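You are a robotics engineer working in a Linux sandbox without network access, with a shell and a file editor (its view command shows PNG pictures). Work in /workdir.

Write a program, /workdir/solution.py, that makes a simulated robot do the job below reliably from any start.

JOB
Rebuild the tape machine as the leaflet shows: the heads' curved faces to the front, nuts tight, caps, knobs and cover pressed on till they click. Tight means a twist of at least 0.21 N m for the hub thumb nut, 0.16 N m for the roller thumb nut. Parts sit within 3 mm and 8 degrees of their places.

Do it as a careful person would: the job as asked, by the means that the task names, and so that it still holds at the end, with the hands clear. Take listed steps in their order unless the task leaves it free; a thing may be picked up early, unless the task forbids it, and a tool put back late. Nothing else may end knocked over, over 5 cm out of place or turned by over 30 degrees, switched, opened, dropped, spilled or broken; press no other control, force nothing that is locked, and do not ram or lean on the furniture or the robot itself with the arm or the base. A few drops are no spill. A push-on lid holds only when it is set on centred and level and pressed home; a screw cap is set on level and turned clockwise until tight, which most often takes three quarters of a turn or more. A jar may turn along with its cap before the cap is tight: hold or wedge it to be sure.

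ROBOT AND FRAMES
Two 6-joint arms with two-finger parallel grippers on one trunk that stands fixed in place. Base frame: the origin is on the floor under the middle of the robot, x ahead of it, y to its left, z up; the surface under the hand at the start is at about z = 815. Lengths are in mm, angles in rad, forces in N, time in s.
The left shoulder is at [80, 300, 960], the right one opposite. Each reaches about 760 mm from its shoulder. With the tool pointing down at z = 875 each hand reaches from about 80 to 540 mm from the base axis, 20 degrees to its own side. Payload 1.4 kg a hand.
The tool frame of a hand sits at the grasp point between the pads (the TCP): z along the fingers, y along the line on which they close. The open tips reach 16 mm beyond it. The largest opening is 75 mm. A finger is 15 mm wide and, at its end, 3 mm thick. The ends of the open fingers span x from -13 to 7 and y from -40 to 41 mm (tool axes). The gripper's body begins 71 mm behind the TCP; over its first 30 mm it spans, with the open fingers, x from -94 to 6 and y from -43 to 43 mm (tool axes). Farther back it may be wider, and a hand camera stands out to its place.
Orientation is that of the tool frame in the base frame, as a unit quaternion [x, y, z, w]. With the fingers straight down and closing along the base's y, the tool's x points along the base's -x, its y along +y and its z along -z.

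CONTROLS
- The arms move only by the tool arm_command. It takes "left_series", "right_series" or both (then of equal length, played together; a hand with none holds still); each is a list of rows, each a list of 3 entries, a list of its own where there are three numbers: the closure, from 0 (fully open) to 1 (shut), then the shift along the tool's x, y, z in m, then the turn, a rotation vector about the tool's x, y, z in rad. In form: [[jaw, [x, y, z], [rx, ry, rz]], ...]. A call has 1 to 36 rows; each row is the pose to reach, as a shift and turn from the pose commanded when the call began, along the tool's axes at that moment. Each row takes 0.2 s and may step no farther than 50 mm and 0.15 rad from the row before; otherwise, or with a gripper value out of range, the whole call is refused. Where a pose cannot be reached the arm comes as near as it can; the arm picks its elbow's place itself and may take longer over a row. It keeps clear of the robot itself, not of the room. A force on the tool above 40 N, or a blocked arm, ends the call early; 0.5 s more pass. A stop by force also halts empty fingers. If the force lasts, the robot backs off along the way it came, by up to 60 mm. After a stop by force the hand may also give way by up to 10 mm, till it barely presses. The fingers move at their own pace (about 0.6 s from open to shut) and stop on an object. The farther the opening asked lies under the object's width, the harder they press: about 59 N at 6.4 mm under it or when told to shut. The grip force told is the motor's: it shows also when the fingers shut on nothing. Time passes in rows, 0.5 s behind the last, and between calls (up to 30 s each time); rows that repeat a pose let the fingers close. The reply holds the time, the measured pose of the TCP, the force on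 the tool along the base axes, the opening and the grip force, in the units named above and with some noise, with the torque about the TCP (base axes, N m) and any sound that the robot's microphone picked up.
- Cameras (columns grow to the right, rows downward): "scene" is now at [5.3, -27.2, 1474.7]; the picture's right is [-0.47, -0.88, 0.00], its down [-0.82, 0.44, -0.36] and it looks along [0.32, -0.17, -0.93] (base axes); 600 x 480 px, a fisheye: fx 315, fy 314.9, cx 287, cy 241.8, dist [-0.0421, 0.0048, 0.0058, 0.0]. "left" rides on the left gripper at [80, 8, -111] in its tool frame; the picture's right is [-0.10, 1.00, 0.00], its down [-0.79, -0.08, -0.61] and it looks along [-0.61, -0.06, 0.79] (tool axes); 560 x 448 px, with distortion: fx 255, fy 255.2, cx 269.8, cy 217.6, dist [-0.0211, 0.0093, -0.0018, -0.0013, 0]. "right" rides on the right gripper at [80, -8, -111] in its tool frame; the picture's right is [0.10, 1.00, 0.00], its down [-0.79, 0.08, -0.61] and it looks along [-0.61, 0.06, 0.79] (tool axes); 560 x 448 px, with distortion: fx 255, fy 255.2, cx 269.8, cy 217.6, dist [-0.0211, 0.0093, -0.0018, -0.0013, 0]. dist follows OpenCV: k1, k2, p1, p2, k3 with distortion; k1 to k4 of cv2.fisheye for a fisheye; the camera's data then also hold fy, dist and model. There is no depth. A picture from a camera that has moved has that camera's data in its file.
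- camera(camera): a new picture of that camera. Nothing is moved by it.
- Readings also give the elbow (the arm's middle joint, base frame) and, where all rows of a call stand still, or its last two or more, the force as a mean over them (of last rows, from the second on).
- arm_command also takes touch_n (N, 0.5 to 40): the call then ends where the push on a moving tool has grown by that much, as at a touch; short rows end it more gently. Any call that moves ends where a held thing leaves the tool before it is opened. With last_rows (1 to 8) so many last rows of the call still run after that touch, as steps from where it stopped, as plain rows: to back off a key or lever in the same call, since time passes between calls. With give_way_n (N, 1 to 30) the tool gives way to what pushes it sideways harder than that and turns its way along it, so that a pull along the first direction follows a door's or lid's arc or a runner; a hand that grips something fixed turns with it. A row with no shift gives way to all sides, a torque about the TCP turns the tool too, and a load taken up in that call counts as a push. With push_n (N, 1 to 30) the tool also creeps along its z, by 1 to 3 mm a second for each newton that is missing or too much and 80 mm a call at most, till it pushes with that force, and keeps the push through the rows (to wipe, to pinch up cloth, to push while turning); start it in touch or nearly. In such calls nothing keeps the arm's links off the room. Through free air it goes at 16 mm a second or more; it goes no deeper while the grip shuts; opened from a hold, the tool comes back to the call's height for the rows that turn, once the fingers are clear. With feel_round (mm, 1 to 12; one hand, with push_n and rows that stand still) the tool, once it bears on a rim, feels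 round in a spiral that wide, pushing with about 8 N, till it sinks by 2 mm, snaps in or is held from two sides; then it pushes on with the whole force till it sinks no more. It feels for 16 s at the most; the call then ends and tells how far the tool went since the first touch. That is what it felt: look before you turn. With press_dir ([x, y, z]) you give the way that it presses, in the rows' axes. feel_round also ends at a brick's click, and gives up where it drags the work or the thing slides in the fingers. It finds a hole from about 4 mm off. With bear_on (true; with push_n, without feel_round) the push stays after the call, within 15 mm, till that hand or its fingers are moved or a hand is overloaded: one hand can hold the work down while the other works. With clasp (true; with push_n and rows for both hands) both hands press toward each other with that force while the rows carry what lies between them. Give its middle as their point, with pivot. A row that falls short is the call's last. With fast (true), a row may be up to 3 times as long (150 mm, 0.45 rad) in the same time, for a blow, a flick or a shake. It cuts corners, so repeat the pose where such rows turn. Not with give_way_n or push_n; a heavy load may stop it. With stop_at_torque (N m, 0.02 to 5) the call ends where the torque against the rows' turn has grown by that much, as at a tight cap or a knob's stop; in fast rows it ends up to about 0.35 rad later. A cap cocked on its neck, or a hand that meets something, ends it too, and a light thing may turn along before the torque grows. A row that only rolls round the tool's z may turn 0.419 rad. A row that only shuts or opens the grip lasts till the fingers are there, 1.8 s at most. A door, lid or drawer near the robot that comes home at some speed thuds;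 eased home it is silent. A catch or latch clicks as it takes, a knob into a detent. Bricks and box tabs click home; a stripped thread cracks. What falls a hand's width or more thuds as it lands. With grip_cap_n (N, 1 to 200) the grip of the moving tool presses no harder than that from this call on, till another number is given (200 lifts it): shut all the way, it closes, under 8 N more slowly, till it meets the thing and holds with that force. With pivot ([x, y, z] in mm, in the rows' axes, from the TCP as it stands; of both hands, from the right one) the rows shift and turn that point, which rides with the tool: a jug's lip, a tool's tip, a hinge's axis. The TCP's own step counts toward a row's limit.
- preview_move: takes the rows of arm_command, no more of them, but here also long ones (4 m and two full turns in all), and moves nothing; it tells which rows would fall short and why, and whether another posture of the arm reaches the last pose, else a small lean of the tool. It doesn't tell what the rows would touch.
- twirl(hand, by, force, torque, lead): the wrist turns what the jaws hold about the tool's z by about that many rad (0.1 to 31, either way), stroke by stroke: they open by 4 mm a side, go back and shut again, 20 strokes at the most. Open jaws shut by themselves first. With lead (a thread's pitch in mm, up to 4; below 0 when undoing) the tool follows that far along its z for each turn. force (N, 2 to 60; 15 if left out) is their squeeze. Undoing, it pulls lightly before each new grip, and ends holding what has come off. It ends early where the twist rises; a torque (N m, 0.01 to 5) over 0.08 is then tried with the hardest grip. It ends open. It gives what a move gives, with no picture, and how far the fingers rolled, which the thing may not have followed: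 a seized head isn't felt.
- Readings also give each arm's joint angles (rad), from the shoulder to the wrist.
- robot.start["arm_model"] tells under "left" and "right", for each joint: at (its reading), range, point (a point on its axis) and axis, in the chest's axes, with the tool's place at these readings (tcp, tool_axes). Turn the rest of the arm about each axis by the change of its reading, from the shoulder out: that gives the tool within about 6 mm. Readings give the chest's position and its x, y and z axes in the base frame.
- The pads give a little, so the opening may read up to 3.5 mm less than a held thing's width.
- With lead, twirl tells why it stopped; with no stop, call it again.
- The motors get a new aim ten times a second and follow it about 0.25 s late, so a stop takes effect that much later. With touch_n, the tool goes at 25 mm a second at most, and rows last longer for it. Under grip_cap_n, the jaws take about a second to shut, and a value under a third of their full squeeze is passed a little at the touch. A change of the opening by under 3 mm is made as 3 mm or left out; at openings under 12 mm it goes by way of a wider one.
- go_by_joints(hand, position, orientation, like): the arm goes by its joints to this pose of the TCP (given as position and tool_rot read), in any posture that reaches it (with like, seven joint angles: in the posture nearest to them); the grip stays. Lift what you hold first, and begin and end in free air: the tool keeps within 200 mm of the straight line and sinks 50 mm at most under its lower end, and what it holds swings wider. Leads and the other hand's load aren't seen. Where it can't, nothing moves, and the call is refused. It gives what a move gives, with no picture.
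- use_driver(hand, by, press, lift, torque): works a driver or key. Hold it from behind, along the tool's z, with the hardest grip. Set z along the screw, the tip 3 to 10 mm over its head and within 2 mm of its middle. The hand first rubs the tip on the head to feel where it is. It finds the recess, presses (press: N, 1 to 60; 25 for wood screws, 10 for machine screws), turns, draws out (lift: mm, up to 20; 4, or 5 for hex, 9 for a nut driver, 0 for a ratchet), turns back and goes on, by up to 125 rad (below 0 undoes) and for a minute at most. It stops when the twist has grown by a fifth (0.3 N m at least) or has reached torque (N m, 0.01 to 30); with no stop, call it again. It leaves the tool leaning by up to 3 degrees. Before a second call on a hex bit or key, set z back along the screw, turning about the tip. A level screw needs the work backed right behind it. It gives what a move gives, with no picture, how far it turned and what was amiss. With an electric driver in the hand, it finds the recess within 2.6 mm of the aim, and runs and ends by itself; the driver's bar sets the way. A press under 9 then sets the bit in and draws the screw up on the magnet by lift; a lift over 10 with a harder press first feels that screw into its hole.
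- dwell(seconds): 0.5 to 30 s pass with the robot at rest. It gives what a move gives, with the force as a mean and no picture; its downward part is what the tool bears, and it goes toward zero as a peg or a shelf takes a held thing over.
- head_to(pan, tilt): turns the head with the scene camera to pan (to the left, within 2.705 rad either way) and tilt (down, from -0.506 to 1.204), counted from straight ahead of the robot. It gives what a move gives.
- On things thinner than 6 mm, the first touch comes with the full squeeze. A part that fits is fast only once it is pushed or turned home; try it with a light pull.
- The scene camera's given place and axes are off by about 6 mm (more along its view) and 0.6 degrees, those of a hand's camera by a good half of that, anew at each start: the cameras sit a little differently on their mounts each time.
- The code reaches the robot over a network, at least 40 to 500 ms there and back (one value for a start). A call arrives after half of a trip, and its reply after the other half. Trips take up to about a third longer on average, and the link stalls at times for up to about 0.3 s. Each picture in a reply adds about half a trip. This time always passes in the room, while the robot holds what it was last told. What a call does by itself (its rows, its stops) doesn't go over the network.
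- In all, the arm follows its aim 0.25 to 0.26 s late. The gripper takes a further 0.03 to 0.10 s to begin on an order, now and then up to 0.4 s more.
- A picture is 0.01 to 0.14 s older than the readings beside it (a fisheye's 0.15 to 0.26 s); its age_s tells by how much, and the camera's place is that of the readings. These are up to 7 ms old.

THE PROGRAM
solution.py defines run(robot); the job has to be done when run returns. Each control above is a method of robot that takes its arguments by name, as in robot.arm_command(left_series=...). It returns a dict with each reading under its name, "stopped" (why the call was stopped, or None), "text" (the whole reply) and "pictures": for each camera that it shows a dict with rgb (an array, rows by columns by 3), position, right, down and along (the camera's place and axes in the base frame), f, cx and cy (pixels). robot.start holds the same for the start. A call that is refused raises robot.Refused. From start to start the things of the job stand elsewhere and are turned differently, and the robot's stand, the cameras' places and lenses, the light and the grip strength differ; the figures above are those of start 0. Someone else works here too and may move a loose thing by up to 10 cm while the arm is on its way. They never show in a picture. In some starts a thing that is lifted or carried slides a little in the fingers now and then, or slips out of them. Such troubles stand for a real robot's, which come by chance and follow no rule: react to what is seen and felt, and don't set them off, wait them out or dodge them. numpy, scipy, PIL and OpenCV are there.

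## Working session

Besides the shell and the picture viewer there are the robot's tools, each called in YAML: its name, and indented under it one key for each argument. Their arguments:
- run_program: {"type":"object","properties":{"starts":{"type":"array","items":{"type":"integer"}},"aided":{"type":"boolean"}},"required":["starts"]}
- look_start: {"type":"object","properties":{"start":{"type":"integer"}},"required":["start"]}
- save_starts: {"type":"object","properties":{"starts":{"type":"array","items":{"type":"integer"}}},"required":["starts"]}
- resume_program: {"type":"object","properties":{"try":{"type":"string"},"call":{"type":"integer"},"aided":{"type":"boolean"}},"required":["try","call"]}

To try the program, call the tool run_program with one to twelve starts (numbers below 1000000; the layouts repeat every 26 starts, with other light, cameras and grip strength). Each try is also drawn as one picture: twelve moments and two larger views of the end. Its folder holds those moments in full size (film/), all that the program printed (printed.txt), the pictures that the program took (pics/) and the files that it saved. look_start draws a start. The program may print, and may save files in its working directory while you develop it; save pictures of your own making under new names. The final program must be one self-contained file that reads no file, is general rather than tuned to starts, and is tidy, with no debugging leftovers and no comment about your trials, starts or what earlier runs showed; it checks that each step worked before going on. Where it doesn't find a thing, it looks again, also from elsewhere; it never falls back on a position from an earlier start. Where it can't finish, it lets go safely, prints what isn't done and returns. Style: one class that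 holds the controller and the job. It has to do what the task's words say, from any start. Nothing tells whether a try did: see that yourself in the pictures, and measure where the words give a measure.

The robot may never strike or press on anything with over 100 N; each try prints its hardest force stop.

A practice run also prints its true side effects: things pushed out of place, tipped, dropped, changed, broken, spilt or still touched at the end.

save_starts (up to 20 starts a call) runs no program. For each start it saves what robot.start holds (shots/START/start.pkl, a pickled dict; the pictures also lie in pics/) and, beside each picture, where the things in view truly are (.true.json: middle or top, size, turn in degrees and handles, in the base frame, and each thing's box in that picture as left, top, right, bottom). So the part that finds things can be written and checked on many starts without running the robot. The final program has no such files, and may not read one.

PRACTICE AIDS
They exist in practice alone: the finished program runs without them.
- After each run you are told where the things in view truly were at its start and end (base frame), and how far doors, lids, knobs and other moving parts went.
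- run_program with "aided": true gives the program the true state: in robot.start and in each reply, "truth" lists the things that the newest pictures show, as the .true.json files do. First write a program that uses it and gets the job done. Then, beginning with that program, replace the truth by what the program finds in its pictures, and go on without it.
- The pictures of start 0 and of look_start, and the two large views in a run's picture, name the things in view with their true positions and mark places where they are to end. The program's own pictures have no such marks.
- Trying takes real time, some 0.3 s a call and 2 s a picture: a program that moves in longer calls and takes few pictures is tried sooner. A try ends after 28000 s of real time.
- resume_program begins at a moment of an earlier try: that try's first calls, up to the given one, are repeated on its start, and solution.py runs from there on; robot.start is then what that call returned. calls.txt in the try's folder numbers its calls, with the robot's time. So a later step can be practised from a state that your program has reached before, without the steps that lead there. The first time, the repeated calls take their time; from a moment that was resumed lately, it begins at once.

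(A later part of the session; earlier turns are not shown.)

```bash
cd /workdir/dev; cat src/10_head.py src/60_plan.py
```

```text
"""Rebuild the tape machine as its leaflet shows.

Everything is worked out in the deck's frame: origin in the middle of the top panel, x to the back, y to the left,
z up, lengths in mm.  The cameras find their own poses from the deck's edges; those poses calibrate the arms, and the
same pictures tell where a part stands or how it sits in the fingers.
"""
from contextlib import suppress

import cv2
import numpy as np
from scipy.ndimage import gaussian_filter, gaussian_filter1d
from scipy.spatial import cKDTree
from scipy.spatial.transform import Rotation


class Record:
    """A bundle of named values."""

    def __init__(self, **values):
        vars(self).update(values)


HANDS = ("left", "right")
UP = np.array([0.0, 0.0, 1.0])

# The machine.
PANEL_HEIGHT = 815.0
TABLE = -75.0
DECK_HALF = np.array([125.0, 200.0])
DECK_CORNERS = np.array([(x, y, 0.0) for x in (-125, 0, 125) for y in (-200, 0, 200)])
SPINDLES, GUIDES, SHAFTS = ((55, 115), (55, -115)), ((-45, 155), (-45, -155)), ((-98, 125), (-98, 70))
CAPSTAN, PINCH_POST = (-28, -88), (-66, -94)
POSTS = [  # places, radius, height
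    (SPINDLES, 4, 52), (GUIDES, 4, 30), (SHAFTS, 3, 15), ([CAPSTAN], 4, 26), ([PINCH_POST], 4, 32),
    ([(-40, y) for y in (-40, -28, -6, 6, 28, 40)], 2.5, 13)]


def round_kind(name, paints, fit, *outline, grip=None, floor=0.0, torque=0.0, pitch=0.0):
    """A turned part.  Its outline runs from foot to top, as (radius, height, 1 where a crease shows)."""
    radius, height = np.max(outline, 0)[:2]
    profile = np.array([(0, 0, 0), *outline, (outline[-1][0], height - 3, 0) if outline[-1][0] < 5 else (0, height, 0)], float)
    return Record(name=name, paints=paints, fit=fit, profile=profile, box=None, radius=float(radius), height=float(height),
                  grip=grip or 2.0 * radius, floor=floor, torque=torque, pitch=pitch)


def box_kind(name, paints, fit, deep, wide, height):
    return Record(name=name, paints=paints, fit=fit, box=(deep, wide), radius=np.hypot(deep, wide), height=height, floor=0.0)


# Its parts.  A head has its curved face toward its own -x.
KINDS = {kind.name: kind for kind in (
    box_kind("erase head", ("red", "red shade", "steel"), "loose", 11.5, 12, 23),
    box_kind("record head", ("blue", "blue shade", "steel"), "loose", 11.5, 12, 23),
    box_kind("playback head", ("green", "green shade", "steel"), "loose", 11.5, 12, 23),
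    box_kind("head cover", ("cream", "cream shade", "cream"), "click", 20.5, 53.5, 34),
    round_kind("pinch roller", ("black", "black shade", "steel"), "loose",
               (16, 0, 0), (18, 2, 0), (18, 18, 0), (16, 20, 0), (9.3, 20, 1), (4.2, 20, 1)),
    round_kind("capstan sleeve", ("brass", "brass shade"), "loose",
               (7.6, 0, 0), (8, 0.4, 0), (8, 23.6, 0), (7.6, 24, 0), (4.05, 24, 1)),
    round_kind("roller thumb nut", ("brass", "brass shade"), "screw",
               (8, 0, 0), (8, 4.5, 0), (12.6, 4.5, 0), (13, 4.9, 0), (13, 14.8, 0), (11.8, 16, 0), (4.05, 16, 1),
               floor=3.5, torque=0.16, pitch=1.4),
    round_kind("guide roller", ("white", "white shade"), "loose",
               (14, 0, 0), (14, 4, 1), (12.35, 5.5, 0), (12.35, 14.5, 0), (14, 16, 0), (14, 20, 1), (4.1, 20, 1)),
    round_kind("roller cap", ("yellow", "yellow shade"), "click", (9.7, 0, 0), (10, 0.3, 0), (10, 12.5, 0), (8.8, 14, 0)),
    round_kind("reel table", ("black", "steel shade"), "loose",
               (27, 0, 0), (28, 1, 0), (28, 12.3, 0), (25.8, 12.3, 1), (25.8, 14, 0)),
    round_kind("hub adaptor", ("orange", "orange shade"), "loose",
               (24, 0, 0), (24, 3.5, 1), (19, 3.5, 1), (19, 22.6, 1), (16, 26, 1), (4.05, 26, 1), grip=38.0, floor=4.0),
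    round_kind("hub thumb nut", ("black", "black shade"), "screw",
               (9, 0, 0), (9, 4.6, 0), (15.5, 4.6, 0), (16, 5.1, 0), (16, 14.5, 0), (14.5, 16, 0), (4.1, 16, 1),
               floor=3.5, torque=0.21, pitch=1.2),
    round_kind("level knob", ("steel", "black shade"), "click", (11.5, 0, 0), (12, 0.5, 0), (12, 17.5, 0), (10.55, 20, 1)))}
PAINTS = {  # brightness, redness and greenness against the table's, and the spread of each
    "black": (-0.9, 0.48, -0.04, 0.35, 0.12, 0.04), "black shade": (-1.25, 0.15, -0.03, 0.45, 0.2, 0.04),
    "blue": (0, -0.25, -0.07, 0.2, 0.15, 0.04), "blue shade": (-0.9, -0.5, -0.05, 0.3, 0.2, 0.04),
    "brass": (-0.16, 1.3, 0.12, 0.3, 0.4, 0.1), "brass shade": (-0.75, 0.8, 0.14, 0.3, 0.45, 0.1),
    "cream": (0.6, 0.57, -0.02, 0.15, 0.08, 0.03), "cream shade": (0.03, 0.57, -0.01, 0.3, 0.12, 0.03),
    "green": (-0.1, 0.33, 0.36, 0.2, 0.12, 0.12), "green shade": (-0.9, 0, 0.3, 0.3, 0.2, 0.12),
    "orange": (0.04, 1.55, 0.04, 0.2, 0.35, 0.06), "orange shade": (-0.5, 1.9, 0.03, 0.3, 0.4, 0.08),
    "red": (-0.13, 1.3, -0.41, 0.2, 0.3, 0.12), "red shade": (-0.85, 1.05, -0.48, 0.3, 0.35, 0.15),
    "steel": (0.2, 0.49, -0.04, 0.28, 0.12, 0.03), "steel shade": (-0.45, 0.15, -0.03, 0.35, 0.2, 0.03),
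    "white": (0.58, 0.43, -0.05, 0.15, 0.08, 0.03), "white shade": (0.2, 0.43, -0.05, 0.3, 0.1, 0.03),
    "yellow": (0.25, 1.2, 0.23, 0.15, 0.35, 0.08), "yellow shade": (-0.15, 1.25, 0.26, 0.25, 0.4, 0.1)}
HEAD_HUES = {"erase head": (0, 0.15, -1), "record head": (0, -0.6, 0), "playback head": (0, 0, 1)}
BARE_TABLE, ANY_PAINT = (-0.05, 0, 0, 0.2, 0.05, 0.02), (-0.2, 0.5, 0, 0.7, 0.6, 0.15)
SHADOWS = [(-0.5, 0.03, 0, 0.25, 0.06, 0.02), (-1.2, 0.23, 0, 0.25, 0.06, 0.03)]
CASE_PAINTS = [(-0.5, 0.7, -0.1, 0.45, 0.28, 0.03), (-0.8, 0.42, -0.03, 0.35, 0.14, 0.03), (0.3, 0.6, -0.03, 0.13, 0.07, 0.02)]
LEAFLET_STEPS = [  # what goes where, and at which height its foot comes to rest
    ("erase head", [(-43, 34)], 4), ("record head", [(-43, 0)], 4), ("playback head", [(-43, -34)], 4),
    ("pinch roller", [PINCH_POST], 0), ("capstan sleeve", [CAPSTAN], 0), ("roller thumb nut", [PINCH_POST], 20),
    ("head cover", [(-40, 0)], 0), ("guide roller", GUIDES, 0), ("roller cap", GUIDES, 21), ("reel table", SPINDLES, 0),
    ("hub adaptor", SPINDLES, 14), ("hub thumb nut", SPINDLES, 40), ("level knob", SHAFTS, 2)]
COUNTS = {name: len(places) for name, places, _ in LEAFLET_STEPS}
SEATS = {name: [(*place, height) for place in places] for name, places, height in LEAFLET_STEPS}
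COVER = KINDS["head cover"]

# The arms.
FULL_OPENING = 75.0
BODY = [[0, 0, 0, 155, 426, 0, 800, 855], [66, 300, 0, 0, 0, 49, 855, 1010], [66, -300, 0, 0, 0, 49, 855, 1010]]
BODY_GUARDS = np.array([(84, 0, -123, 23), (-50, 0, -140, 39)] + [   # balls on the hand that the robot keeps off its body
    (x, side * y, z, radius) for side in (1, -1) for x, y, z, radius in ((-3, 37, 0, 23), (-5, 49, -54, 26), (-83, 49, -61, 25))])
CAMERA_MOUNTS = {"left": (80.2, 8.2, -110.2, -0.4958, -0.5474, 1.6025),
                 "right": (80.2, -8.2, -110.2, -0.5332, -0.4838, 1.4165)}
ARM_ERRORS = np.r_[[12.0] * 3, [0.03] * 3,               # shoulder's place and turn
                   [0.03] * 6,                           # joint zeros
                   [0.006] * 4,                          # sag under the arm's weight
                   [2.5] * 3, [0.005] * 3,               # camera on its mount
                   [0.7] * 3]                            # link lengths
HEADINGS = np.arange(-24, 24) * np.pi / 24
PITCHES = np.arange(-6, 11) / 10
STYLES = sorted((  # ways to grip: leaning sideways, off the middle, high up, with little room round the part, coming in aslant
    Record(lean=lean, shift=shift, shallow=shallow, spare=spare, slant=slant,
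           cost=12 * abs(lean) + 3.5 * abs(shift) ** 1.5 + 3 * shallow + (spare < 10) + 0.5 * slant)
    for lean in (0, 0.1, -0.1, 0.2, -0.2, 0.3, -0.3, 0.42, -0.42) for shift in (0, 0.5, -0.5, 1, -1) for shallow in (False, True)
    for spare, slant in ((14, 0), (7, 0), (7, 0.8))), key=lambda style: style.cost)
STRAIGHTEST_ELBOW = 0.25
JOINT_STIFFNESS = np.array([80.0, 80.0, 80.0, 10.0, 10.0, 10.0])   # N m per rad
DITHER = np.array([0.005, 0.009, -0.011, 0.008, 0.006, 0.006])
CLIMB_STEPS = np.array([(7 * np.cos(slope) * np.cos(way), 7 * np.cos(slope) * np.sin(way), 7 * np.sin(slope), *turn)
                        for turn in [(0, 0, 0), *np.eye(3) * 0.04, *np.eye(3) * -0.04]
                        for slope, count in ((np.pi / 2, 1), (0.9, 8), (0.05, 8)) for way in np.arange(count) * np.pi / 4])
SEARCH_SPOTS = np.stack(np.meshgrid(*[np.linspace(-8, 8, 65)] * 2, indexing="ij"), -1)
NEIGHBOURS = np.array([(x, y, 0.0) for x in (0, -1, 1) for y in (0, -1, 1)])
SIZE_DOUBT = 0.008
LEAST_GAP = 1.5
SPOOL_RADIUS = 89.0
SUNK_IN = 2.4
PECK_DEPTH = 14.0
ARC_STEP = 0.05
RELAY_COST = 6.0
HANDY_COST = 8.0
RAKE_PITCHES = (-0.62, -1.05, -1.45)   # of the fingers against the lying cover; it is picked up with the first
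RAKE_WIDTH = 2 * COVER.box[0]
RAKE_GAP, RAKE_LEAD = 4.0, 5.0         # under the rake, and between it and the part as it is let down
PAD = np.array([-2.0, 0.0, 7.0])       # the point of the tool that a held part turns about
JOINT_PLAY = np.array([0.0012, 0.0008, 0.0008, 0.0015, 0.0015, 0.002])

    # ------------------------------------------------------------------------------------------------------ planning

    def solids(self, without=None, fixed=True):
        return self.fixtures * fixed + [solid for part in self.parts if part is not without and part.in_hand is None
                                        for solid in part_solids(part.kind, part.pose)]

    def solids_at_turn(self, part):
        """The solids as they will stand when the leaflet comes to a part."""
        names = list(SEATS)
        turn = names.index(part.kind.name)
        return (self.fixtures + [solid for name in names[:turn] for seat in SEATS[name] for solid in part_solids(KINDS[name], pose(seat))]
                + [solid for other in self.parts if other is not part and other.in_hand is None and names.index(other.kind.name) >= turn
                   for solid in part_solids(other.kind, other.pose)])

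    def reaches(self, places):
        """How far places are from each arm's foot, on the level."""
        return np.array([np.linalg.norm((places - carried(arm.base, arm.foot[None]))[:, :2], axis=1) for arm in self.arms.values()])

    def walls(self):
        return [solid for solid in self.fixtures if solid[7] > TABLE + 30 and solid[4] > 100]

    @staticmethod
    def clearance(arm, angles, opening, solids, load=None, most=12.0):
        """How near the arm, the hand and points that it carries come to any solid.  Fingertips may go nearer to tops."""
        tools = true_tool(arm, angles)
        fingers = FINGER_POINTS[:, :3] + vectors(0, np.multiply.outer(opening, FINGER_POINTS[:, 3] / 2), 0)
        points = carried(tools, fingers) + np.outer(FINGER_POINTS[:, 2] > -1, 3 * UP)
        if load is not None:
            points = np.concatenate([points, carried(tools, load) + 3 * UP], -2)
        joints = carried(arm.base, arm_frames(arm, angles)[1])
        links = np.einsum("lj,njk->nlk", [[0, 1, 0, 0], [0, .6, .4, 0], [0, .3, .7, 0], [0, 0, 1, 0], [0, 0, 0, 1]], joints)
        gaps = distances(np.concatenate([carried(tools, HAND_BALLS[:, :3]), links], -2), solids, most + 45)
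        return np.min([distances(points, solids, most).min(-1), (gaps - np.r_[HAND_BALLS[:, 3], [45] * 5]).min(-1),
                       body_room(arm, angles) - 1], 0)

    def rate(self, arm, tools, outs, openings, solids, limits=np.inf):
        """The cost of having the tool at poses and of leaving them by the ways out; endless where it is over the limits."""
        angles, away = angles_for(arm, tools), angles_for(arm, pose(outs) @ tools)
        room = np.minimum(joint_room(arm, angles), joint_room(arm, away))
        costs = (np.maximum(0.3 - room, 0) / 0.13) ** 2 + 2 * (1 + tools[:, 2, 2]) + 0.15 * angles[:, 5] ** 2
        open_ = np.flatnonzero((room > 0.03) & (costs < limits))
        gaps, openings = np.zeros(len(tools)), np.broadcast_to(openings, len(tools))
        gaps[open_] = 12
        for share in (0.0, 1.0, 0.3, 0.6):
            if len(open_):
                way = angles[open_] + share * (away - angles)[open_]
                gaps[open_] = np.minimum(gaps[open_], self.clearance(arm, way, openings[open_], solids))
                open_ = open_[gaps[open_] > LEAST_GAP]
        return np.where(gaps > LEAST_GAP, costs + (np.maximum(7 - gaps, 0) / 2.2) ** 2, np.inf)

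    def picks(self, kind, frame, solids, most=1e3, styles=STYLES):
        """The best grips on a standing part, one for each hand and way of holding it."""
        heading, pitch = (a.ravel() for a in np.meshgrid(HEADINGS, PITCHES))
        sides = np.round(heading / (np.pi / 2), 2) % 4 * bool(kind.box)
        middle, best = frame[:3, 3] + kind.height / 2 * UP, {}
        for style in styles:
            limit = min([pick.cost + RELAY_COST for pick in best.values()] + [most])
            if style.cost > limit - 3:
                break
            tools, outs, widths, firm = holds(kind, heading, pitch, style)
            openings = widths + style.spare + 3 * (sides % 1 > 0)
            extra = np.where(firm & (openings <= FULL_OPENING), style.cost + 3 * (sides % 1 > 0), np.inf)
            tools_there, outs = frame @ tools, outs @ frame[:3, :3].T
            for arm in self.arms.values():
                blind = ~unblocked(middle, (tools_there @ arm.mount)[:, :3, 3] + outs, self.walls())
                costs = self.rate(arm, tools_there, outs, openings, solids, limit - extra) + extra + 2 * blind
                for i in np.flatnonzero(costs < limit):
                    key = (arm.hand, sides[i], pitch[i], style.lean, style.shift, style.shallow)
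                    if key not in best or costs[i] < best[key].cost:
                        best[key] = Record(arm=arm, cost=costs[i], hold=tools[i], out=outs[i], width=widths[i], blind=blind[i],
                                           opening=openings[i], shift=style.shift, square=sides[i] % 1 == 0 and style.lean == 0)
        return sorted(best.values(), key=lambda pick: pick.cost)

    def best_put(self, arm, hold, width, frames, rise, solids, extra=0.0):
        """Of a part's possible poses, the one that a hand with this hold sets it in best."""
        costs = self.rate(arm, frames @ hold, np.tile(rise * UP, (len(frames), 1)), width + 6, solids) + extra
        return Record(cost=costs.min(), frame=frames[np.argmin(costs)])

    def best_seating(self, arm, hold, width, kind, seat, solids):
        yaws = {"head cover": [0, np.pi]}.get(kind.name, [0] if kind.box else HEADINGS)
        grazing = (max(0.0, pitch_of(hold) - 0.4) / 0.16) ** 2
        return self.best_put(arm, hold, width, seat @ pose(axes=about(2, yaws)), entry_height(seat) + 8, solids, grazing)

    def direct_move(self, picks, kind, seat, solids):
        """The cheapest of the grips that let a part be seated as it is held."""
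        best = Record(cost=np.inf, pick=None, direct=True)
        for pick in picks:
            if pick.square and pick.cost < best.cost:
                cost = pick.cost + self.best_seating(pick.arm, pick.hold, pick.width, kind, seat, solids).cost
                if cost < best.cost:
                    best = Record(cost=cost, pick=pick, direct=True)
        return best

    def free_spots(self, radius, solids, near, panel=True, count=12):
        """The best places on the table, and on the panel, to stand something of a radius on."""
        spots = np.vstack([plan_grid((-240, -440), (160, 441), 20, TABLE).reshape(-1, 3)]
                          + [plan_grid((-100, -170), (105, 171), 10, 0.0).reshape(-1, 3)] * panel)
        room = distances(spots + 2.5 * UP, [solid for solid in solids if solid[7] > 2 or TABLE < solid[7] < 0], 70)
        room = np.minimum(room, np.where(spots[:, 2] == 0, (DECK_HALF - (0, 12) - np.abs(spots[:, :2])).min(1) + 12,
                                         distances(spots + 5 * UP, self.fixtures[:1], 200) - 30)) - min(radius, 30)
        unseen = self.spots[self.sharpness < 0.25]
        room[~self.on_table(spots, 80) | (spots[:, 2] < 0) & (cKDTree(unseen).query(spots)[0] < 40 + radius)] = 0
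        reaches = self.reaches(spots)
        costs = (np.maximum((reaches.max(0) if panel else reaches.min(0)) - 440, 0) / 40 + np.maximum(30 - room, 0) / 6
                 + (spots[:, 2] < 0) + np.linalg.norm(spots - near, axis=1) / 300)
        chosen = []
        for i in np.argsort(costs):
            if room[i] > 12 and len(chosen) < count and all(np.linalg.norm(spots[i] - other) > 280 / count ** 0.5 for other in chosen):
                chosen.append(spots[i])
        return np.reshape(chosen, (-1, 3))

    def waiting_places(self, part, seat, panel=True, raker=None):
        """Poses from which a part is easily taken to its seat, or by a given hand as a rake, and what that costs."""
        kind, solids = part.kind, self.solids(without=part)
        spots = self.free_spots(kind.radius, solids, seat[:3, 3], panel, 50 if raker else 12)
        frames = pose(spots[:, None], about(2, HEADINGS[::2 if raker else 6] if kind.box else [0.0])).reshape(-1, 4, 4)
        hulls, low = carried(frames, part_hull(kind)), frames[:, 2, 3] < 0
        gaps = [distances(hulls + 2.5 * UP, [solid for solid in solids if solid[7] > level + 2]).min(1) for level in (TABLE, 0)]
        frames = frames[np.where(low, gaps[0] > 8, (gaps[1] > 8) & (np.abs(hulls[..., :2]) < DECK_HALF - (0, 13)).all((1, 2)))]
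        if not len(frames):
            raise Trouble(f"there is no room to stand the {kind.name}")
        if raker:
            return frames, self.rake_costs(raker, frames, solids).min(1).clip(max=30)
        onward = []
        for frame in frames:
            picks = self.picks(kind, frame, solids, styles=STYLES[:1])
            onward.append(min(self.direct_move(picks, kind, seat, solids).cost, 14 + picks[0].cost if picks else 30) + 0.5 * (frame[2, 3] < 0))
        turns = pose(axes=about(2, (0, 0.26, -0.26) if kind.box else HEADINGS[::2]))
        return (frames[:, None] @ turns).reshape(-1, 4, 4), np.repeat(onward, len(turns))

    def relay_move(self, part, picks, seat, **options):
        """The cheapest of the grips that let a part be stood in a waiting place."""
        best, solids = Record(cost=np.inf, pick=None, direct=False), self.solids(without=part)
        frames, onward = self.waiting_places(part, seat, **options)
        for pick in picks[:20]:
            if pick.cost + onward.min() < best.cost:
                put = self.best_put(pick.arm, pick.hold, pick.width, frames, part.kind.height + 10, solids, onward)
                if pick.cost + put.cost < best.cost:
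                    best = Record(cost=pick.cost + put.cost, pick=pick, direct=False, frame=put.frame)
        return best

    def plan_move(self, part, seat):
        """The grip for a part's next move: to its seat, or to a place from which it can be taken there better."""
        solids = self.solids(without=part)
        picks = self.picks(part.kind, part.pose, solids)
        plan, detour = self.direct_move(picks, part.kind, seat, solids), RELAY_COST * (1 + part.moves)
        if picks and picks[0].cost + detour + 2 < plan.cost:
            relay = self.relay_move(part, picks, seat)
            if relay.cost + detour < plan.cost:
                return relay
        return plan

    @staticmethod
    def climb(arm, path, height, gaps_at):
        """Lengthen a path of joint angles till the tool is at a height, each step as clear of things as can be."""
        for _ in range(50):
            tool = true_tool(arm, path[-1])
            if tool[2, 3] >= height:
                break
            trials = angles_for(arm, pose(CLIMB_STEPS[:, :3]) @ tool @ from_twist(CLIMB_STEPS * (0, 0, 0, 1, 1, 1)))
            scores = (CLIMB_STEPS[:, 2] - 25 * np.abs(CLIMB_STEPS[:, 3:]).sum(1)
                      - 100 * np.maximum(0.1 - joint_room(arm, trials), 0))
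            if np.argmax(scores) or gaps_at(trials[:1])[0] < 10:
                scores += 2 * np.minimum(gaps_at(trials), 10)
            path.append(trials[np.argmax(scores)])

    def travel(self, arm, goal):
        """Take the tool to a pose through free air.  It comes from above, which leaves the joints the same lag each time."""
        solids, opening, load = self.solids(), max(arm.jaw, arm.opening), self.load_points(arm)

        def gaps_at(angles):
            return self.clearance(arm, np.asarray(angles), opening, solids, load, 22)

        up, down, best = [arm_angles(arm, arm.aim)], [angles_for(arm, goal)], (-np.inf, None)
        self.climb(arm, down, goal[2, 3] + 12, gaps_at)
        for height in (-10, 50, 80, 105, 130, 160, 200, 250):
            for way in (up, down):
                self.climb(arm, way, height, gaps_at)
            crossing = np.linspace(up[-1], down[-1], 40)
            places, gaps = true_tool(arm, crossing)[:, :3, 3], gaps_at(crossing)
            wanted = np.min([np.minimum(gaps[end] - 1 + 0.2 * np.linalg.norm((places - places[end])[:, :2], axis=1), 20)
                             for end in (0, -1)], 0)
            score = min((gaps - wanted).min(), 0) + 100 * min(gaps.min() - min(gaps[0], gaps[-1], 3), 0)
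            if score > best[0]:
                best = (score, np.vstack([up, crossing, down[::-1]]))
            if score == 0:
                break
        path = best[1]
        gaps = gaps_at(path)
        if gaps.min() < min(gaps[0], gaps[-1], 1.5) - 1.5:
            raise Trouble("there is no free way for the hand")
        arm.offset, arm.fell_short = np.eye(4), False
        self.follow(arm, path, np.clip(2.2 * gaps, 10, 45))
        if arm.fell_short or np.linalg.norm((arm.aim - arm.reading)[:3, 3]) > 12:
            arm.aim = arm.told = arm.reading
            self.move_straight(arm, goal, 12)

    def use(self, arm):
        self.working = arm
        for other in self.arms.values():
            if other is not arm:
                self.park(other)

    def park(self, arm):
        goal = self.parking_angles(arm)
        if np.abs(arm.angles - goal).max() > 0.1:
            self.travel(arm, true_tool(arm, goal))
```

```bash
cd /workdir/dev; cat src/70_act.py
```

```text
    # ------------------------------------------------------------------------------------------------------ measuring

    def fit_standing(self, view, part, frame, spreads, kind=None):
        """Fit a part that stands near a pose to a picture, with these doubts about its x, y, z and yaw."""
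        kind = kind or part.kind
        edges = part_edges(kind, (inverse(frame) @ view.pose)[:3, 3])
        edges = edges[unblocked(carried(frame, edges[:, :3]), view.pose[:3, 3], self.solids(without=part), slack=6)]

        def frame_for(values):
            return pose(values[..., :3]) @ frame @ pose(axes=about(2, values[..., 3]))

        fit = fit_edges(view, lambda eye: edges, lambda values: swollen(frame_for(values), kind, values[..., 4]),
                        np.diag([*spreads[:3], spreads[3] if kind.box else 1e-3, SIZE_DOUBT]) ** 2,
                        reaches=(10, 7, 5, 3, 2, 2)[2 * (max(spreads) < 2.5):])
        fit.pose = frame_for(fit.values)
        fit.merit = merit(view, kind, fit)
        return fit

    def measure(self, view, part, spread):
        """Correct a standing part's place, and the hand's height, by a picture.  Returns whether that shows it."""
        spreads = (spread, spread, np.clip(view.doubt[2], 0.4, 3.0), 0.15)
        turns = np.arange(12 if part.kind.box and spread > 3 else 1) * np.pi / 6
        fit = max((self.fit_standing(view, part, part.pose @ pose(axes=about(2, turn)), spreads) for turn in turns),
                  key=lambda fit: fit.merit)
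        say('  measure',view.call,view.located,view.doubt.round(1),fit.values.round(1),fit.hits,fit.seen) #DBG
        if fit.share < 0.55 or fit.hits < 25:
            return False
        level = pose(-fit.values[2] * UP)
        part.pose, view.arm.offset = level @ fit.pose, level @ view.arm.offset
        return True

    def sits_home(self, arm, part):
        """Look how a part stands on its post, and return whether that is as it should."""
        kind, seat = part.kind, part.seat
        yaws = np.arange(4) * np.pi / 2 if kind.name in HEAD_HUES else [0.0]
        starts = seat @ pose(np.outer(np.arange(0, entry_height(seat) + 3, 3), UP)[:, None], about(2, yaws)).reshape(-1, 4, 4)
        for attempt in range(3):
            view = self.look_at(part, arm) if attempt else self.look(arm)
            fit, askew = (max((self.fit_standing(view, part, start, spreads) for start in starts), key=lambda fit: fit.merit)
                          for spreads in ((0.5, 0.5, 2, 0.03), (4, 4, 2, 0.12)))
            height = (fit.pose - seat)[2, 3]
            say('  height',view.call,view.located,height.round(1),'felt',(part.pose-seat)[2,3].round(1),fit.values[:2].round(1),heading_of(fit.pose).round(2),fit.hits,fit.seen,'askew',(askew.pose-seat)[:3,3].round(1),askew.hits,askew.seen,self.check(part)) #DBG
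            if fit.share > max(0.55, askew.share - 0.2) and fit.hits >= 25:
                part.pose = pose((*seat[:2, 3], fit.pose[2, 3]), fit.pose[:3, :3])
                return height < {"loose": 4.5, "click": 2.8 if kind.box else 3.5, "screw": 2.5}[kind.fit] and abs(heading_of(fit.pose)) < 0.5
            if attempt and view.located and askew.share > 0.65 and askew.hits >= 25:
                part.pose = askew.pose
                return False
        self.forget(part)
        raise Trouble(f"the {kind.name} is not seen on its post")

    def measure_held(self, view, part):
        """Fit a held part's pose in the hand to a picture.  It sits as it was gripped, unless that fits clearly worse."""
        kind, frame = part.kind, view.tool @ part.in_hand
        ahead = unit(np.cross(view.tool[:3, 1], frame[:3, 2]))
        middle = pose(carried(view.tool, PAD[None])[0], np.c_[ahead, np.cross(frame[:3, 2], ahead), frame[:3, 2]])

        def fitted(spreads, start=None, turn=0.0):
            def frame_for(values):
                return middle @ from_twist(values[..., :6]) @ inverse(middle) @ frame @ pose(axes=about(2, turn))

            fit = fit_edges(view, lambda eye: part_edges(kind, eye), lambda values: swollen(frame_for(values), kind, values[..., 6]),
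                            np.diag([*spreads, 0.03 if kind.box else 1e-3, SIZE_DOUBT]) ** 2, start, 0 * view.hidden, (6, 4, 3, 2, 2))
            fit.pose, fit.turn = frame_for(fit.values), turn
            return fit

        fit = max((fitted((1.5, 1.0, 1.2, 0.008, 0.01), turn=turn) for turn in np.arange(4 if kind.name in HEAD_HUES else 1) * np.pi / 2),
                  key=lambda fit: merit(view, kind, fit) * (0.7 if fit.turn else 1))
        if fit.share < 0.85 or np.linalg.norm(fit.values[:3]) > 2.5:
            slid = max((fitted((4.0, 1.0, 6.0, 0.008, 0.01), (x, 0, z, 0, 0, 0, 0), fit.turn)
                        for x in (0, -5, 5, -10, 10) for z in (0, -6, -12)), key=lambda fit: fit.hits)
            if slid.hits > fit.hits + 0.05 * fit.seen or slid.hits > 0.95 * fit.hits and slid.values[2] < -3:
                fit = slid
        if fit.share < 0.7:
            tipped = max((fitted((3.0, 1.0, 4.0, 0.015, 0.3), (0, 0, z, 0, tilt, 0, 0), fit.turn)
                          for z in (0, -6) for tilt in np.array([0, 1, -1, 2, -2, 3, -3, 4, -4]) * 0.09), key=lambda fit: fit.hits)
            if tipped.share > fit.share + 0.12:
                fit = tipped
        say('  held',view.call,view.located,fit.values[:3].round(1),(fit.values[3:]*100).round(1),fit.hits,fit.seen,'TURNED'*bool(fit.turn)) #DBG
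        if fit.share > 0.5:
            part.in_hand = inverse(view.tool) @ fit.pose
        return fit.share

    # ------------------------------------------------------------------------------------------------ moving one part

    def approach(self, part, pick):
        """Bring the open hand over a part and look at it.  Returns whether the grip that was planned still suits it."""
        arm, kind, planned = pick.arm, part.kind, part.pose

        def shows(view):
            coloured = part.pose[2, 3] < TABLE + 30 and part in self.observe(view)
            return part in self.parts and (self.measure(view, part, 4.0) or coloured)

        def inspect():
            for _ in range(2):
                if part in self.parts and shows(self.look_at(part, arm)):
                    return True
            self.forget(part)
            return False

        def unchanged():
            if kind is COVER and abs(heading_of(inverse(planned) @ part.pose)) > np.pi / 2:
                part.pose = part.pose @ pose(axes=about(2, np.pi))
            change = to_twist(inverse(planned) @ part.pose)
            return part.kind is kind and np.linalg.norm(change[:3]) < 18 and abs(change[5]) < 0.3

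        self.use(arm)
        if pick.blind and not (inspect() and unchanged()):
            return False
        arm.jaw = pick.opening
        self.travel(arm, pose(pick.out + 5 * UP) @ part.pose @ pick.hold)
        if not shows(self.look(arm)) and not pick.blind:
            if not (inspect() and unchanged()):
                return False
            arm.jaw = pick.opening
            self.travel(arm, pose(pick.out + 5 * UP) @ part.pose @ pick.hold)
            self.look(arm)
        if not (part in self.parts and unchanged()):
            return False
        way = angles_for(arm, pose(np.outer((0, 0.3, 0.6, 1), pick.out)) @ part.pose @ pick.hold)
        pick.gap = self.clearance(arm, way, pick.opening, self.solids(without=part)).min()
        return pick.gap > -part.moves and joint_room(arm, way).min() > 0

    def pick_up(self, part, pick):
        """Grip a part that the hand stands over, and begin to lift it."""
        arm, kind = pick.arm, part.kind
        room = min(pick.gap, (pick.opening - pick.width) / 2)
        self.settle(arm, pose(pick.out) @ part.pose @ pick.hold, np.clip(room - 3, 1.2, 3.0))
        self.shift(arm, part.pose @ pick.hold)
        self.measure(self.look(arm), part, 2.0)
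        goal = part.pose @ pick.hold
        say('  down',(goal - self.tool(arm))[:3, 3]) #DBG
        if 7 < self.distance_to(arm, goal) < 14:
            self.shift(arm, goal)
        if self.distance_to(arm, goal) > 7:
            self.move_straight(arm, pose(pick.out) @ self.relaxed(arm), 15)
            raise Trouble(f"the fingers did not come down round the {kind.name}")
        if self.distance_to(arm, goal) > 1.5:
            self.shift(arm, goal, wait=False)
        self.set_jaw(arm, 0)
        say('  grip',arm.opening,round(pick.width,1),(goal - self.tool(arm))[:3, 3]) #DBG
        if not (-4.5 - 4 * abs(pick.shift) < arm.opening - pick.width < 2.5 or not pick.square and arm.opening > 10):
            self.set_jaw(arm, pick.opening, wait=False)
            self.move_straight(arm, pose(pick.out) @ self.aimed(arm), 15)
            self.forget(part)
            raise Trouble(f"what the fingers met is not as wide as the {kind.name}")
        part.in_hand, arm.load, arm.width = inverse(self.tool(arm)) @ part.pose, part, pick.width
        part.in_hand[1, 3] = inverse(pick.hold)[1, 3]
        way = angles_for(arm, pose(np.outer((0.3, 0.6, 1), pick.out)) @ goal)
        if part.seat is not None:
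            self.move_straight(arm, raised(self.aimed(arm), entry_height(part.seat) + 14 - (part.pose - part.seat)[2, 3]), 15, wait=False)
        elif self.clearance(arm, way, arm.opening, self.solids(), self.load_points(arm)).min() > 1:
            self.move_straight(arm, pose(pick.out) @ self.aimed(arm), 15, wait=False)
        part.seat = None

    def let_go(self, arm, part, frame):
        """Take the strain off the arm, open the fingers and draw them away upward."""
        self.move_straight(arm, raised(self.relaxed(arm), -1.0), 15, wait=False)
        self.set_jaw(arm, arm.opening + 9, wait=False)
        part.in_hand, part.pose, arm.load = None, frame, None
        self.move_straight(arm, raised(self.aimed(arm), part.kind.height + 5), 15)

    def put_down(self, arm, frame):
        """Stand the held part on the table or the panel."""
        part = arm.load
        self.travel(arm, raised(frame @ inverse(part.in_hand), 16))
        self.measure_held(self.look(arm), part)
        frame = frame @ pose(axes=about(2, np.round(heading_of(inverse(frame) @ self.held_pose(arm)) / (np.pi / 2)) * np.pi / 2))
        self.shift(arm, raised(frame, -5) @ inverse(part.in_hand), 6)
        self.let_go(arm, part, pose((*self.held_pose(arm)[:2, 3], frame[2, 3]), frame[:3, :3]))
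        part.moves, part.sharpness = part.moves + 1, 0.5

    # ------------------------------------------------------------------------------------------------ fitting one part

    def carrying(self, arm, seat, spot, heights):
        """Joint angles that bring the held part's foot to heights over a spot of its seat."""
        return angles_for(arm, arm.bias @ pose(vectors(*spot, heights)) @ seat @ inverse(arm.load.in_hand))

    def peck(self, arm, seat, touches, spot, level, lift):
        """Lift the held part, set it down on a spot of a level, and add to the touches where its foot has come to rest.

        Each joint comes from the same side every time, so that its friction leaves much the same lag, which is
        allowed for from then on.
        """
        path = self.carrying(arm, seat, spot, level + np.r_[lift, np.linspace(lift / 2, -PECK_DEPTH, 5)])
        path[0] -= 0.0015 * lift * np.where(path[-1] < path[0] - 0.002, -1, 1)
        clear = max(0, level + lift / 2 - (inverse(arm.bias) @ self.aimed(arm) @ arm.load.in_hand - seat)[2, 3])
        self.follow(arm, np.array([angles_for(arm, raised(self.aimed(arm), clear)), path[0]]), 25, path[1:])
        landed = (self.held_pose(arm) - seat)[:3, 3]
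        arm.bias = pose((*np.clip(spot - landed[:2], -3.5, 3.5) / (1.2 + len(touches) ** 0.7), 0)) @ arm.bias
        touches.append(landed)
        say('  peck',np.array(spot),landed,round(level,1),arm.force[2]) #DBG

    def seek_hole(self, arm, seat, touches, middle, doubt, lift, tries):
        """Peck at the likeliest spots till the held part sinks in.  Each touch on top rules out the spot where it was."""
        offsets = SEARCH_SPOTS - middle
        for _ in range(tries):
            chances = (1 + np.einsum("xyi,ij,xyj->xy", offsets, np.linalg.inv(doubt), offsets) / 4) ** -3
            top = top_level(touches)
            for touch in touches:
                near = np.exp(-(np.linalg.norm(SEARCH_SPOTS - touch[:2], axis=2) / 1.2) ** 4)
                chances *= 0.02 + near if touch[2] < top - SUNK_IN else 1 - 0.9 * near
            self.peck(arm, seat, touches, SEARCH_SPOTS.reshape(-1, 2)[np.argmax(gaussian_filter(chances, 3.5))], top, lift)
            if touches[-1][2] < top - SUNK_IN:
                return True
        return False

    def thread_on(self, arm, seat, attempt):
        """Feel for the post with the held part, and return whether it has gone on.

        The first touch is made beside the post's middle, to feel its height.  The camera judges distance worst: what
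        the height was out by moves the guess along its line of sight, and the doubt is longest along that line.
        """
        part, entry, touches, error = arm.load, entry_height(seat), [], 0.0
        view = self.look(arm)
        if self.measure_held(view, part) < 0.45 or np.linalg.norm(to_twist(inverse(seat) @ self.held_pose(arm))[3:]) > 0.6:
            raise Trouble(f"the {part.kind.name} does not sit well in the fingers")
        sight = unit((view.tool @ part.in_hand - view.pose)[:3, 3])
        self.note_bias(arm)
        self.peck(arm, seat, touches, 6 * (np.array([1, 0]) if part.kind.box else (-1) ** attempt * unit(view.tool[:2, 1])), entry, 9)
        if touches[0][2] > entry - 6.5:
            middle = sight[:2] * (0.25 + 0.49 * (entry - touches[0][2])) / max(np.hypot(*sight[:2]), 0.5)
            doubt = (0.8 ** 2 * np.eye(2) + 0.7 ** 2 * np.outer(sight[:2], sight[:2])) * (1 + attempt)
            if not self.seek_hole(arm, seat, touches, middle, doubt, 9, 11):
                return False
            error = top_level(touches) - entry
            say('  IN',part.kind.name,len(touches),'sight',sight,'across',unit(view.tool[:2,1]),'middle',middle,'landed',touches[-1],'top',round(error,2)) #DBG
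        elif np.hypot(*touches[0][:2]) > 3.5:
            return False
        correction = pose((*-touches[-1][:2] * (part.kind is not COVER), -error))
        part.in_hand = inverse(self.tool(arm)) @ correction @ self.held_pose(arm)
        return True

    def slide_down(self, arm, seat):
        """Take the held part down its post; where it catches on a shoulder, feel for the way over that.

        Returns the height that it has got to.
        """
        landed = (self.held_pose(arm) - seat)[:3, 3] * UP
        for _ in range(5):
            aim = max(landed[2] - 26, -8)
            self.follow(arm, self.carrying(arm, seat, landed[:2] / 2, np.array([aim])), 6)
            landed = (self.held_pose(arm) - seat)[:3, 3]
            say('  home',landed,arm.force) #DBG
            if landed[2] > max(aim + 7, 3.3 if arm.load.kind is COVER else 11):
                touches = [landed]
                found = self.seek_hole(arm, seat, touches, np.zeros(2), np.eye(2), 3, 6)
                landed = touches[-1]
                if not found:
                    break
            elif aim < -4:
                break
        return landed[2]

    def set_on_post(self, arm, seat):
        """Carry the held part to its seat and leave it there, as far down as it goes.  Caps and knobs are pressed on."""
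        part, kind, entry = arm.load, arm.load.kind, entry_height(seat)
        frame = self.best_seating(arm, inverse(part.in_hand), arm.width, kind, seat, self.solids()).frame
        self.clicked = False
        for attempt in range(3):
            self.travel(arm, raised(frame @ inverse(part.in_hand), entry + 12))
            if self.thread_on(arm, frame, attempt) and (kind.fit == "screw" or self.slide_down(arm, frame) < entry - 5):
                break
            self.move_straight(arm, raised(self.relaxed(arm), entry + 22 - (self.held_pose(arm) - seat)[2, 3]), 15, wait=False)
        else:
            raise Trouble(f"the {kind.name} did not go onto its post")
        part.seat, frame = seat, raised(frame, (self.held_pose(arm) - seat)[2, 3])
        if kind.fit == "click" and not kind.box:
            self.bear_down(arm, frame[:3, 3] + kind.height / 2 * UP, np.inf)
        self.let_go(arm, part, frame)

    def turning_arc(self, kind, seat):
        """The hand that can turn a nut farthest in one stroke, and its tool's poses along that stroke."""
        headings, solids, best = -np.arange(0, 4 * np.pi, ARC_STEP), self.solids(), (-np.inf, None, None)
        solids = [solid for solid in solids if np.hypot(*(solid[:2] - seat[:2, 3])) > 3 or solid[7] < seat[2, 3] + 1]
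        for arm in self.arms.values():
            for pitch in PITCHES[3:]:
                tools = seat @ holds(kind, headings, pitch, STYLES[0])[0]
                angles = angles_for(arm, tools)
                free = (joint_room(arm, angles) > 0.12) & (joint_room(arm, angles_for(arm, raised(tools, 35))) > 0.03)
                if free.any():
                    free[free] = self.clearance(arm, angles[free], kind.grip + 12, solids) > 2
                ends = np.flatnonzero(np.diff(np.r_[False, free, False])).reshape(-1, 2)
                for first, last in ends:
                    score = min((last - first) * ARC_STEP, 2.7) * (1 - 0.3 * abs(pitch)) * (1 + 0.15 * (arm is self.working))
                    spare = max(0, (last - first - 54) // 2)
                    if score > best[0]:
                        best = (score, arm, tools[first + spare:last - spare])
        if best[0] < 0.2:
            raise Trouble("no hand can turn the nut")
        return best[1:]

    def twist_felt(self, arm, seat):
        """The torque on the hand about an upright axis."""
        lever = self.deck[:3, :3] @ (self.tool(arm) - seat)[:3, 3] / 1000
        return (arm.moment + np.cross(lever, arm.force))[2]

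    def tighten(self, part):
        """Turn a nut clockwise, stroke by stroke, and return whether it has come tight.

        The strokes are brisk while the nut stands high, then watchful, and once the twist rises they are cut into
        small steps till it is well over the mark.
        """
        kind, seat = part.kind, part.seat
        arm, arc = self.turning_arc(kind, seat)
        height, at, lead = (part.pose - seat)[2, 3], len(arc) // 2, ARC_STEP * kind.pitch / (2 * np.pi)
        say('  arc',arm.hand,len(arc)*ARC_STEP,np.arccos(-arc[0,2,2]).round(2),height.round(1)) #DBG
        self.use(arm)
        arm.jaw = kind.grip + 12
        self.travel(arm, raised(arc[at], height + 18))
        self.look(arm)
        self.settle(arm, raised(arc[at], height + 16), 1.5)
        self.shift(arm, raised(arc[at], height), wait=False)
        arc = inverse(arm.offset) @ arc
        self.set_jaw(arm, 0)
        free, wary, firm, turned = [0.06], 0, 0, 0.0
        while firm < 8 and turned < 70 and abs(arm.opening - kind.grip + 1) < 4:
            brisk = not wary and height - len(arc) * lead > 1.2
            if at == len(arc) - 1:
                at = 0
                self.set_jaw(arm, kind.grip + 12, wait=False)
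                self.follow(arm, angles_for(arm, raised(arc[::-1], height)), 56, wait=False, fast=True)
                self.set_jaw(arm, 0, wait=not brisk, fast=True)
            last = min(at + 2, len(arc) - 1) if wary else len(arc) - 1
            path = angles_for(arm, raised(arc[at + 1:last + 1], height - (3 if turned < 4 else 1)))
            if brisk:
                self.follow(arm, path, 56, fast=True)
            elif wary:
                self.follow(arm, path, 28)
            elif self.follow(arm, path, 28, may_stop=True, stop_at_torque=0.35):
                wary, last = 4, at + np.argmin(np.abs(wrap(heading_of(arc[at:]) - heading_of(true_tool(arm, arm.angles)))))
            twist = self.twist_felt(arm, seat) - np.median(free)
            if not wary:
                free.append(twist + np.median(free))
            wary = 4 if twist > 0.17 else max(wary - 1, 0)
            firm = firm + (4 if twist > 0.42 else 1) if twist > 1.5 * kind.torque else 0
            turned, height, at = turned + (last - at) * ARC_STEP, max(0, height - (last - at) * lead), last
            part.pose = raised(seat, height)
            say('  turn',round(turned,1),'h',round(height,1),'twist',twist.round(2),np.median(free).round(2),(self.tool(arm)-arm.offset@arc[at])[:3,3].round(1),arm.opening,wary) #DBG
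        self.let_go(arm, part, part.pose)
        return self.sits_home(arm, part) and firm >= 8

    @staticmethod
    def bearing(arm, angles, point):
        """How far beyond these angles the joints must be told to go for the tool to bear down on a point with 1 N."""
        tools = true_tool(arm, angles + np.vstack([np.zeros(6), 1e-5 * np.eye(6)]))
        moves = carried(tools[1:] @ inverse(tools[0]), point[None])[:, 0] - point
        return -moves[:, 2] / 1e-5 / 1000 / JOINT_STIFFNESS

    def bear_down(self, arm, point, leeway):
        """Press down on a point, harder and harder, till it clicks or the tool has slid by the leeway; then ease off."""
        angles, start, last = arm_angles(arm, arm.aim), self.aimed(arm), 0
        push = self.bearing(arm, angles, point)
        for force in (13, 20, 26, 31, 36, 41, 46):
            stopped = self.follow(arm, angles + np.outer(np.linspace(last, force, 5)[1:], push), 10, may_stop=True)
            last, slid = force, np.linalg.norm((self.tool(arm) - inverse(arm.bias) @ start)[:2, 3])
            say('  push',force,(self.tool(arm)-inverse(arm.bias)@start)[:3,3].round(1),arm.force,stopped,self.clicked) #DBG
            if self.clicked or stopped or slid > leeway:
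                break
        self.follow(arm, np.linspace(arm_angles(arm, arm.aim), arm.angles, 8)[1:], 25)

    def press_home(self, part):
        """Press on a part's top with the shut fingers, and return whether it has clicked."""
        top, solids = part.pose[:3, 3] + part.kind.height * UP, self.solids(without=part)
        heading, pitch = (a.ravel() for a in np.meshgrid(HEADINGS, np.arange(-3, 8) / 10))
        corners = vectors(np.interp(pitch, (-0.1, 0.1), (-5, 5.5)), 0, FINGER_TIP)
        tools = pose(top, tool_axes(heading, pitch)) @ pose(-corners)
        options = []
        for arm in self.arms.values():
            costs = self.rate(arm, tools, np.tile(15 * UP, (len(tools), 1)), 0, solids) + 2 * (arm is not self.working)
            for i in np.argsort(costs)[:60]:
                angles = angles_for(arm, tools[i])
                pressing = angles + 38 * self.bearing(arm, angles, top)
                options.append((costs[i] + max(3 - min(joint_room(arm, pressing) * 100, body_room(arm, pressing)), 0), arm, tools[i]))
        cost, arm, tool = min(options, key=lambda option: option[0])
        self.use(arm)
        arm.jaw = 0
        self.travel(arm, raised(tool, 12))
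        self.look(arm)
        self.settle(arm, raised(tool, 10), 1.5)
        self.shift(arm, tool, wait=False)
        self.bear_down(arm, top, (part.kind.box or [part.kind.radius])[0] - 3)
        self.move_straight(arm, raised(self.relaxed(arm), 30), 15)
        return self.sits_home(arm, part) and self.clicked
```

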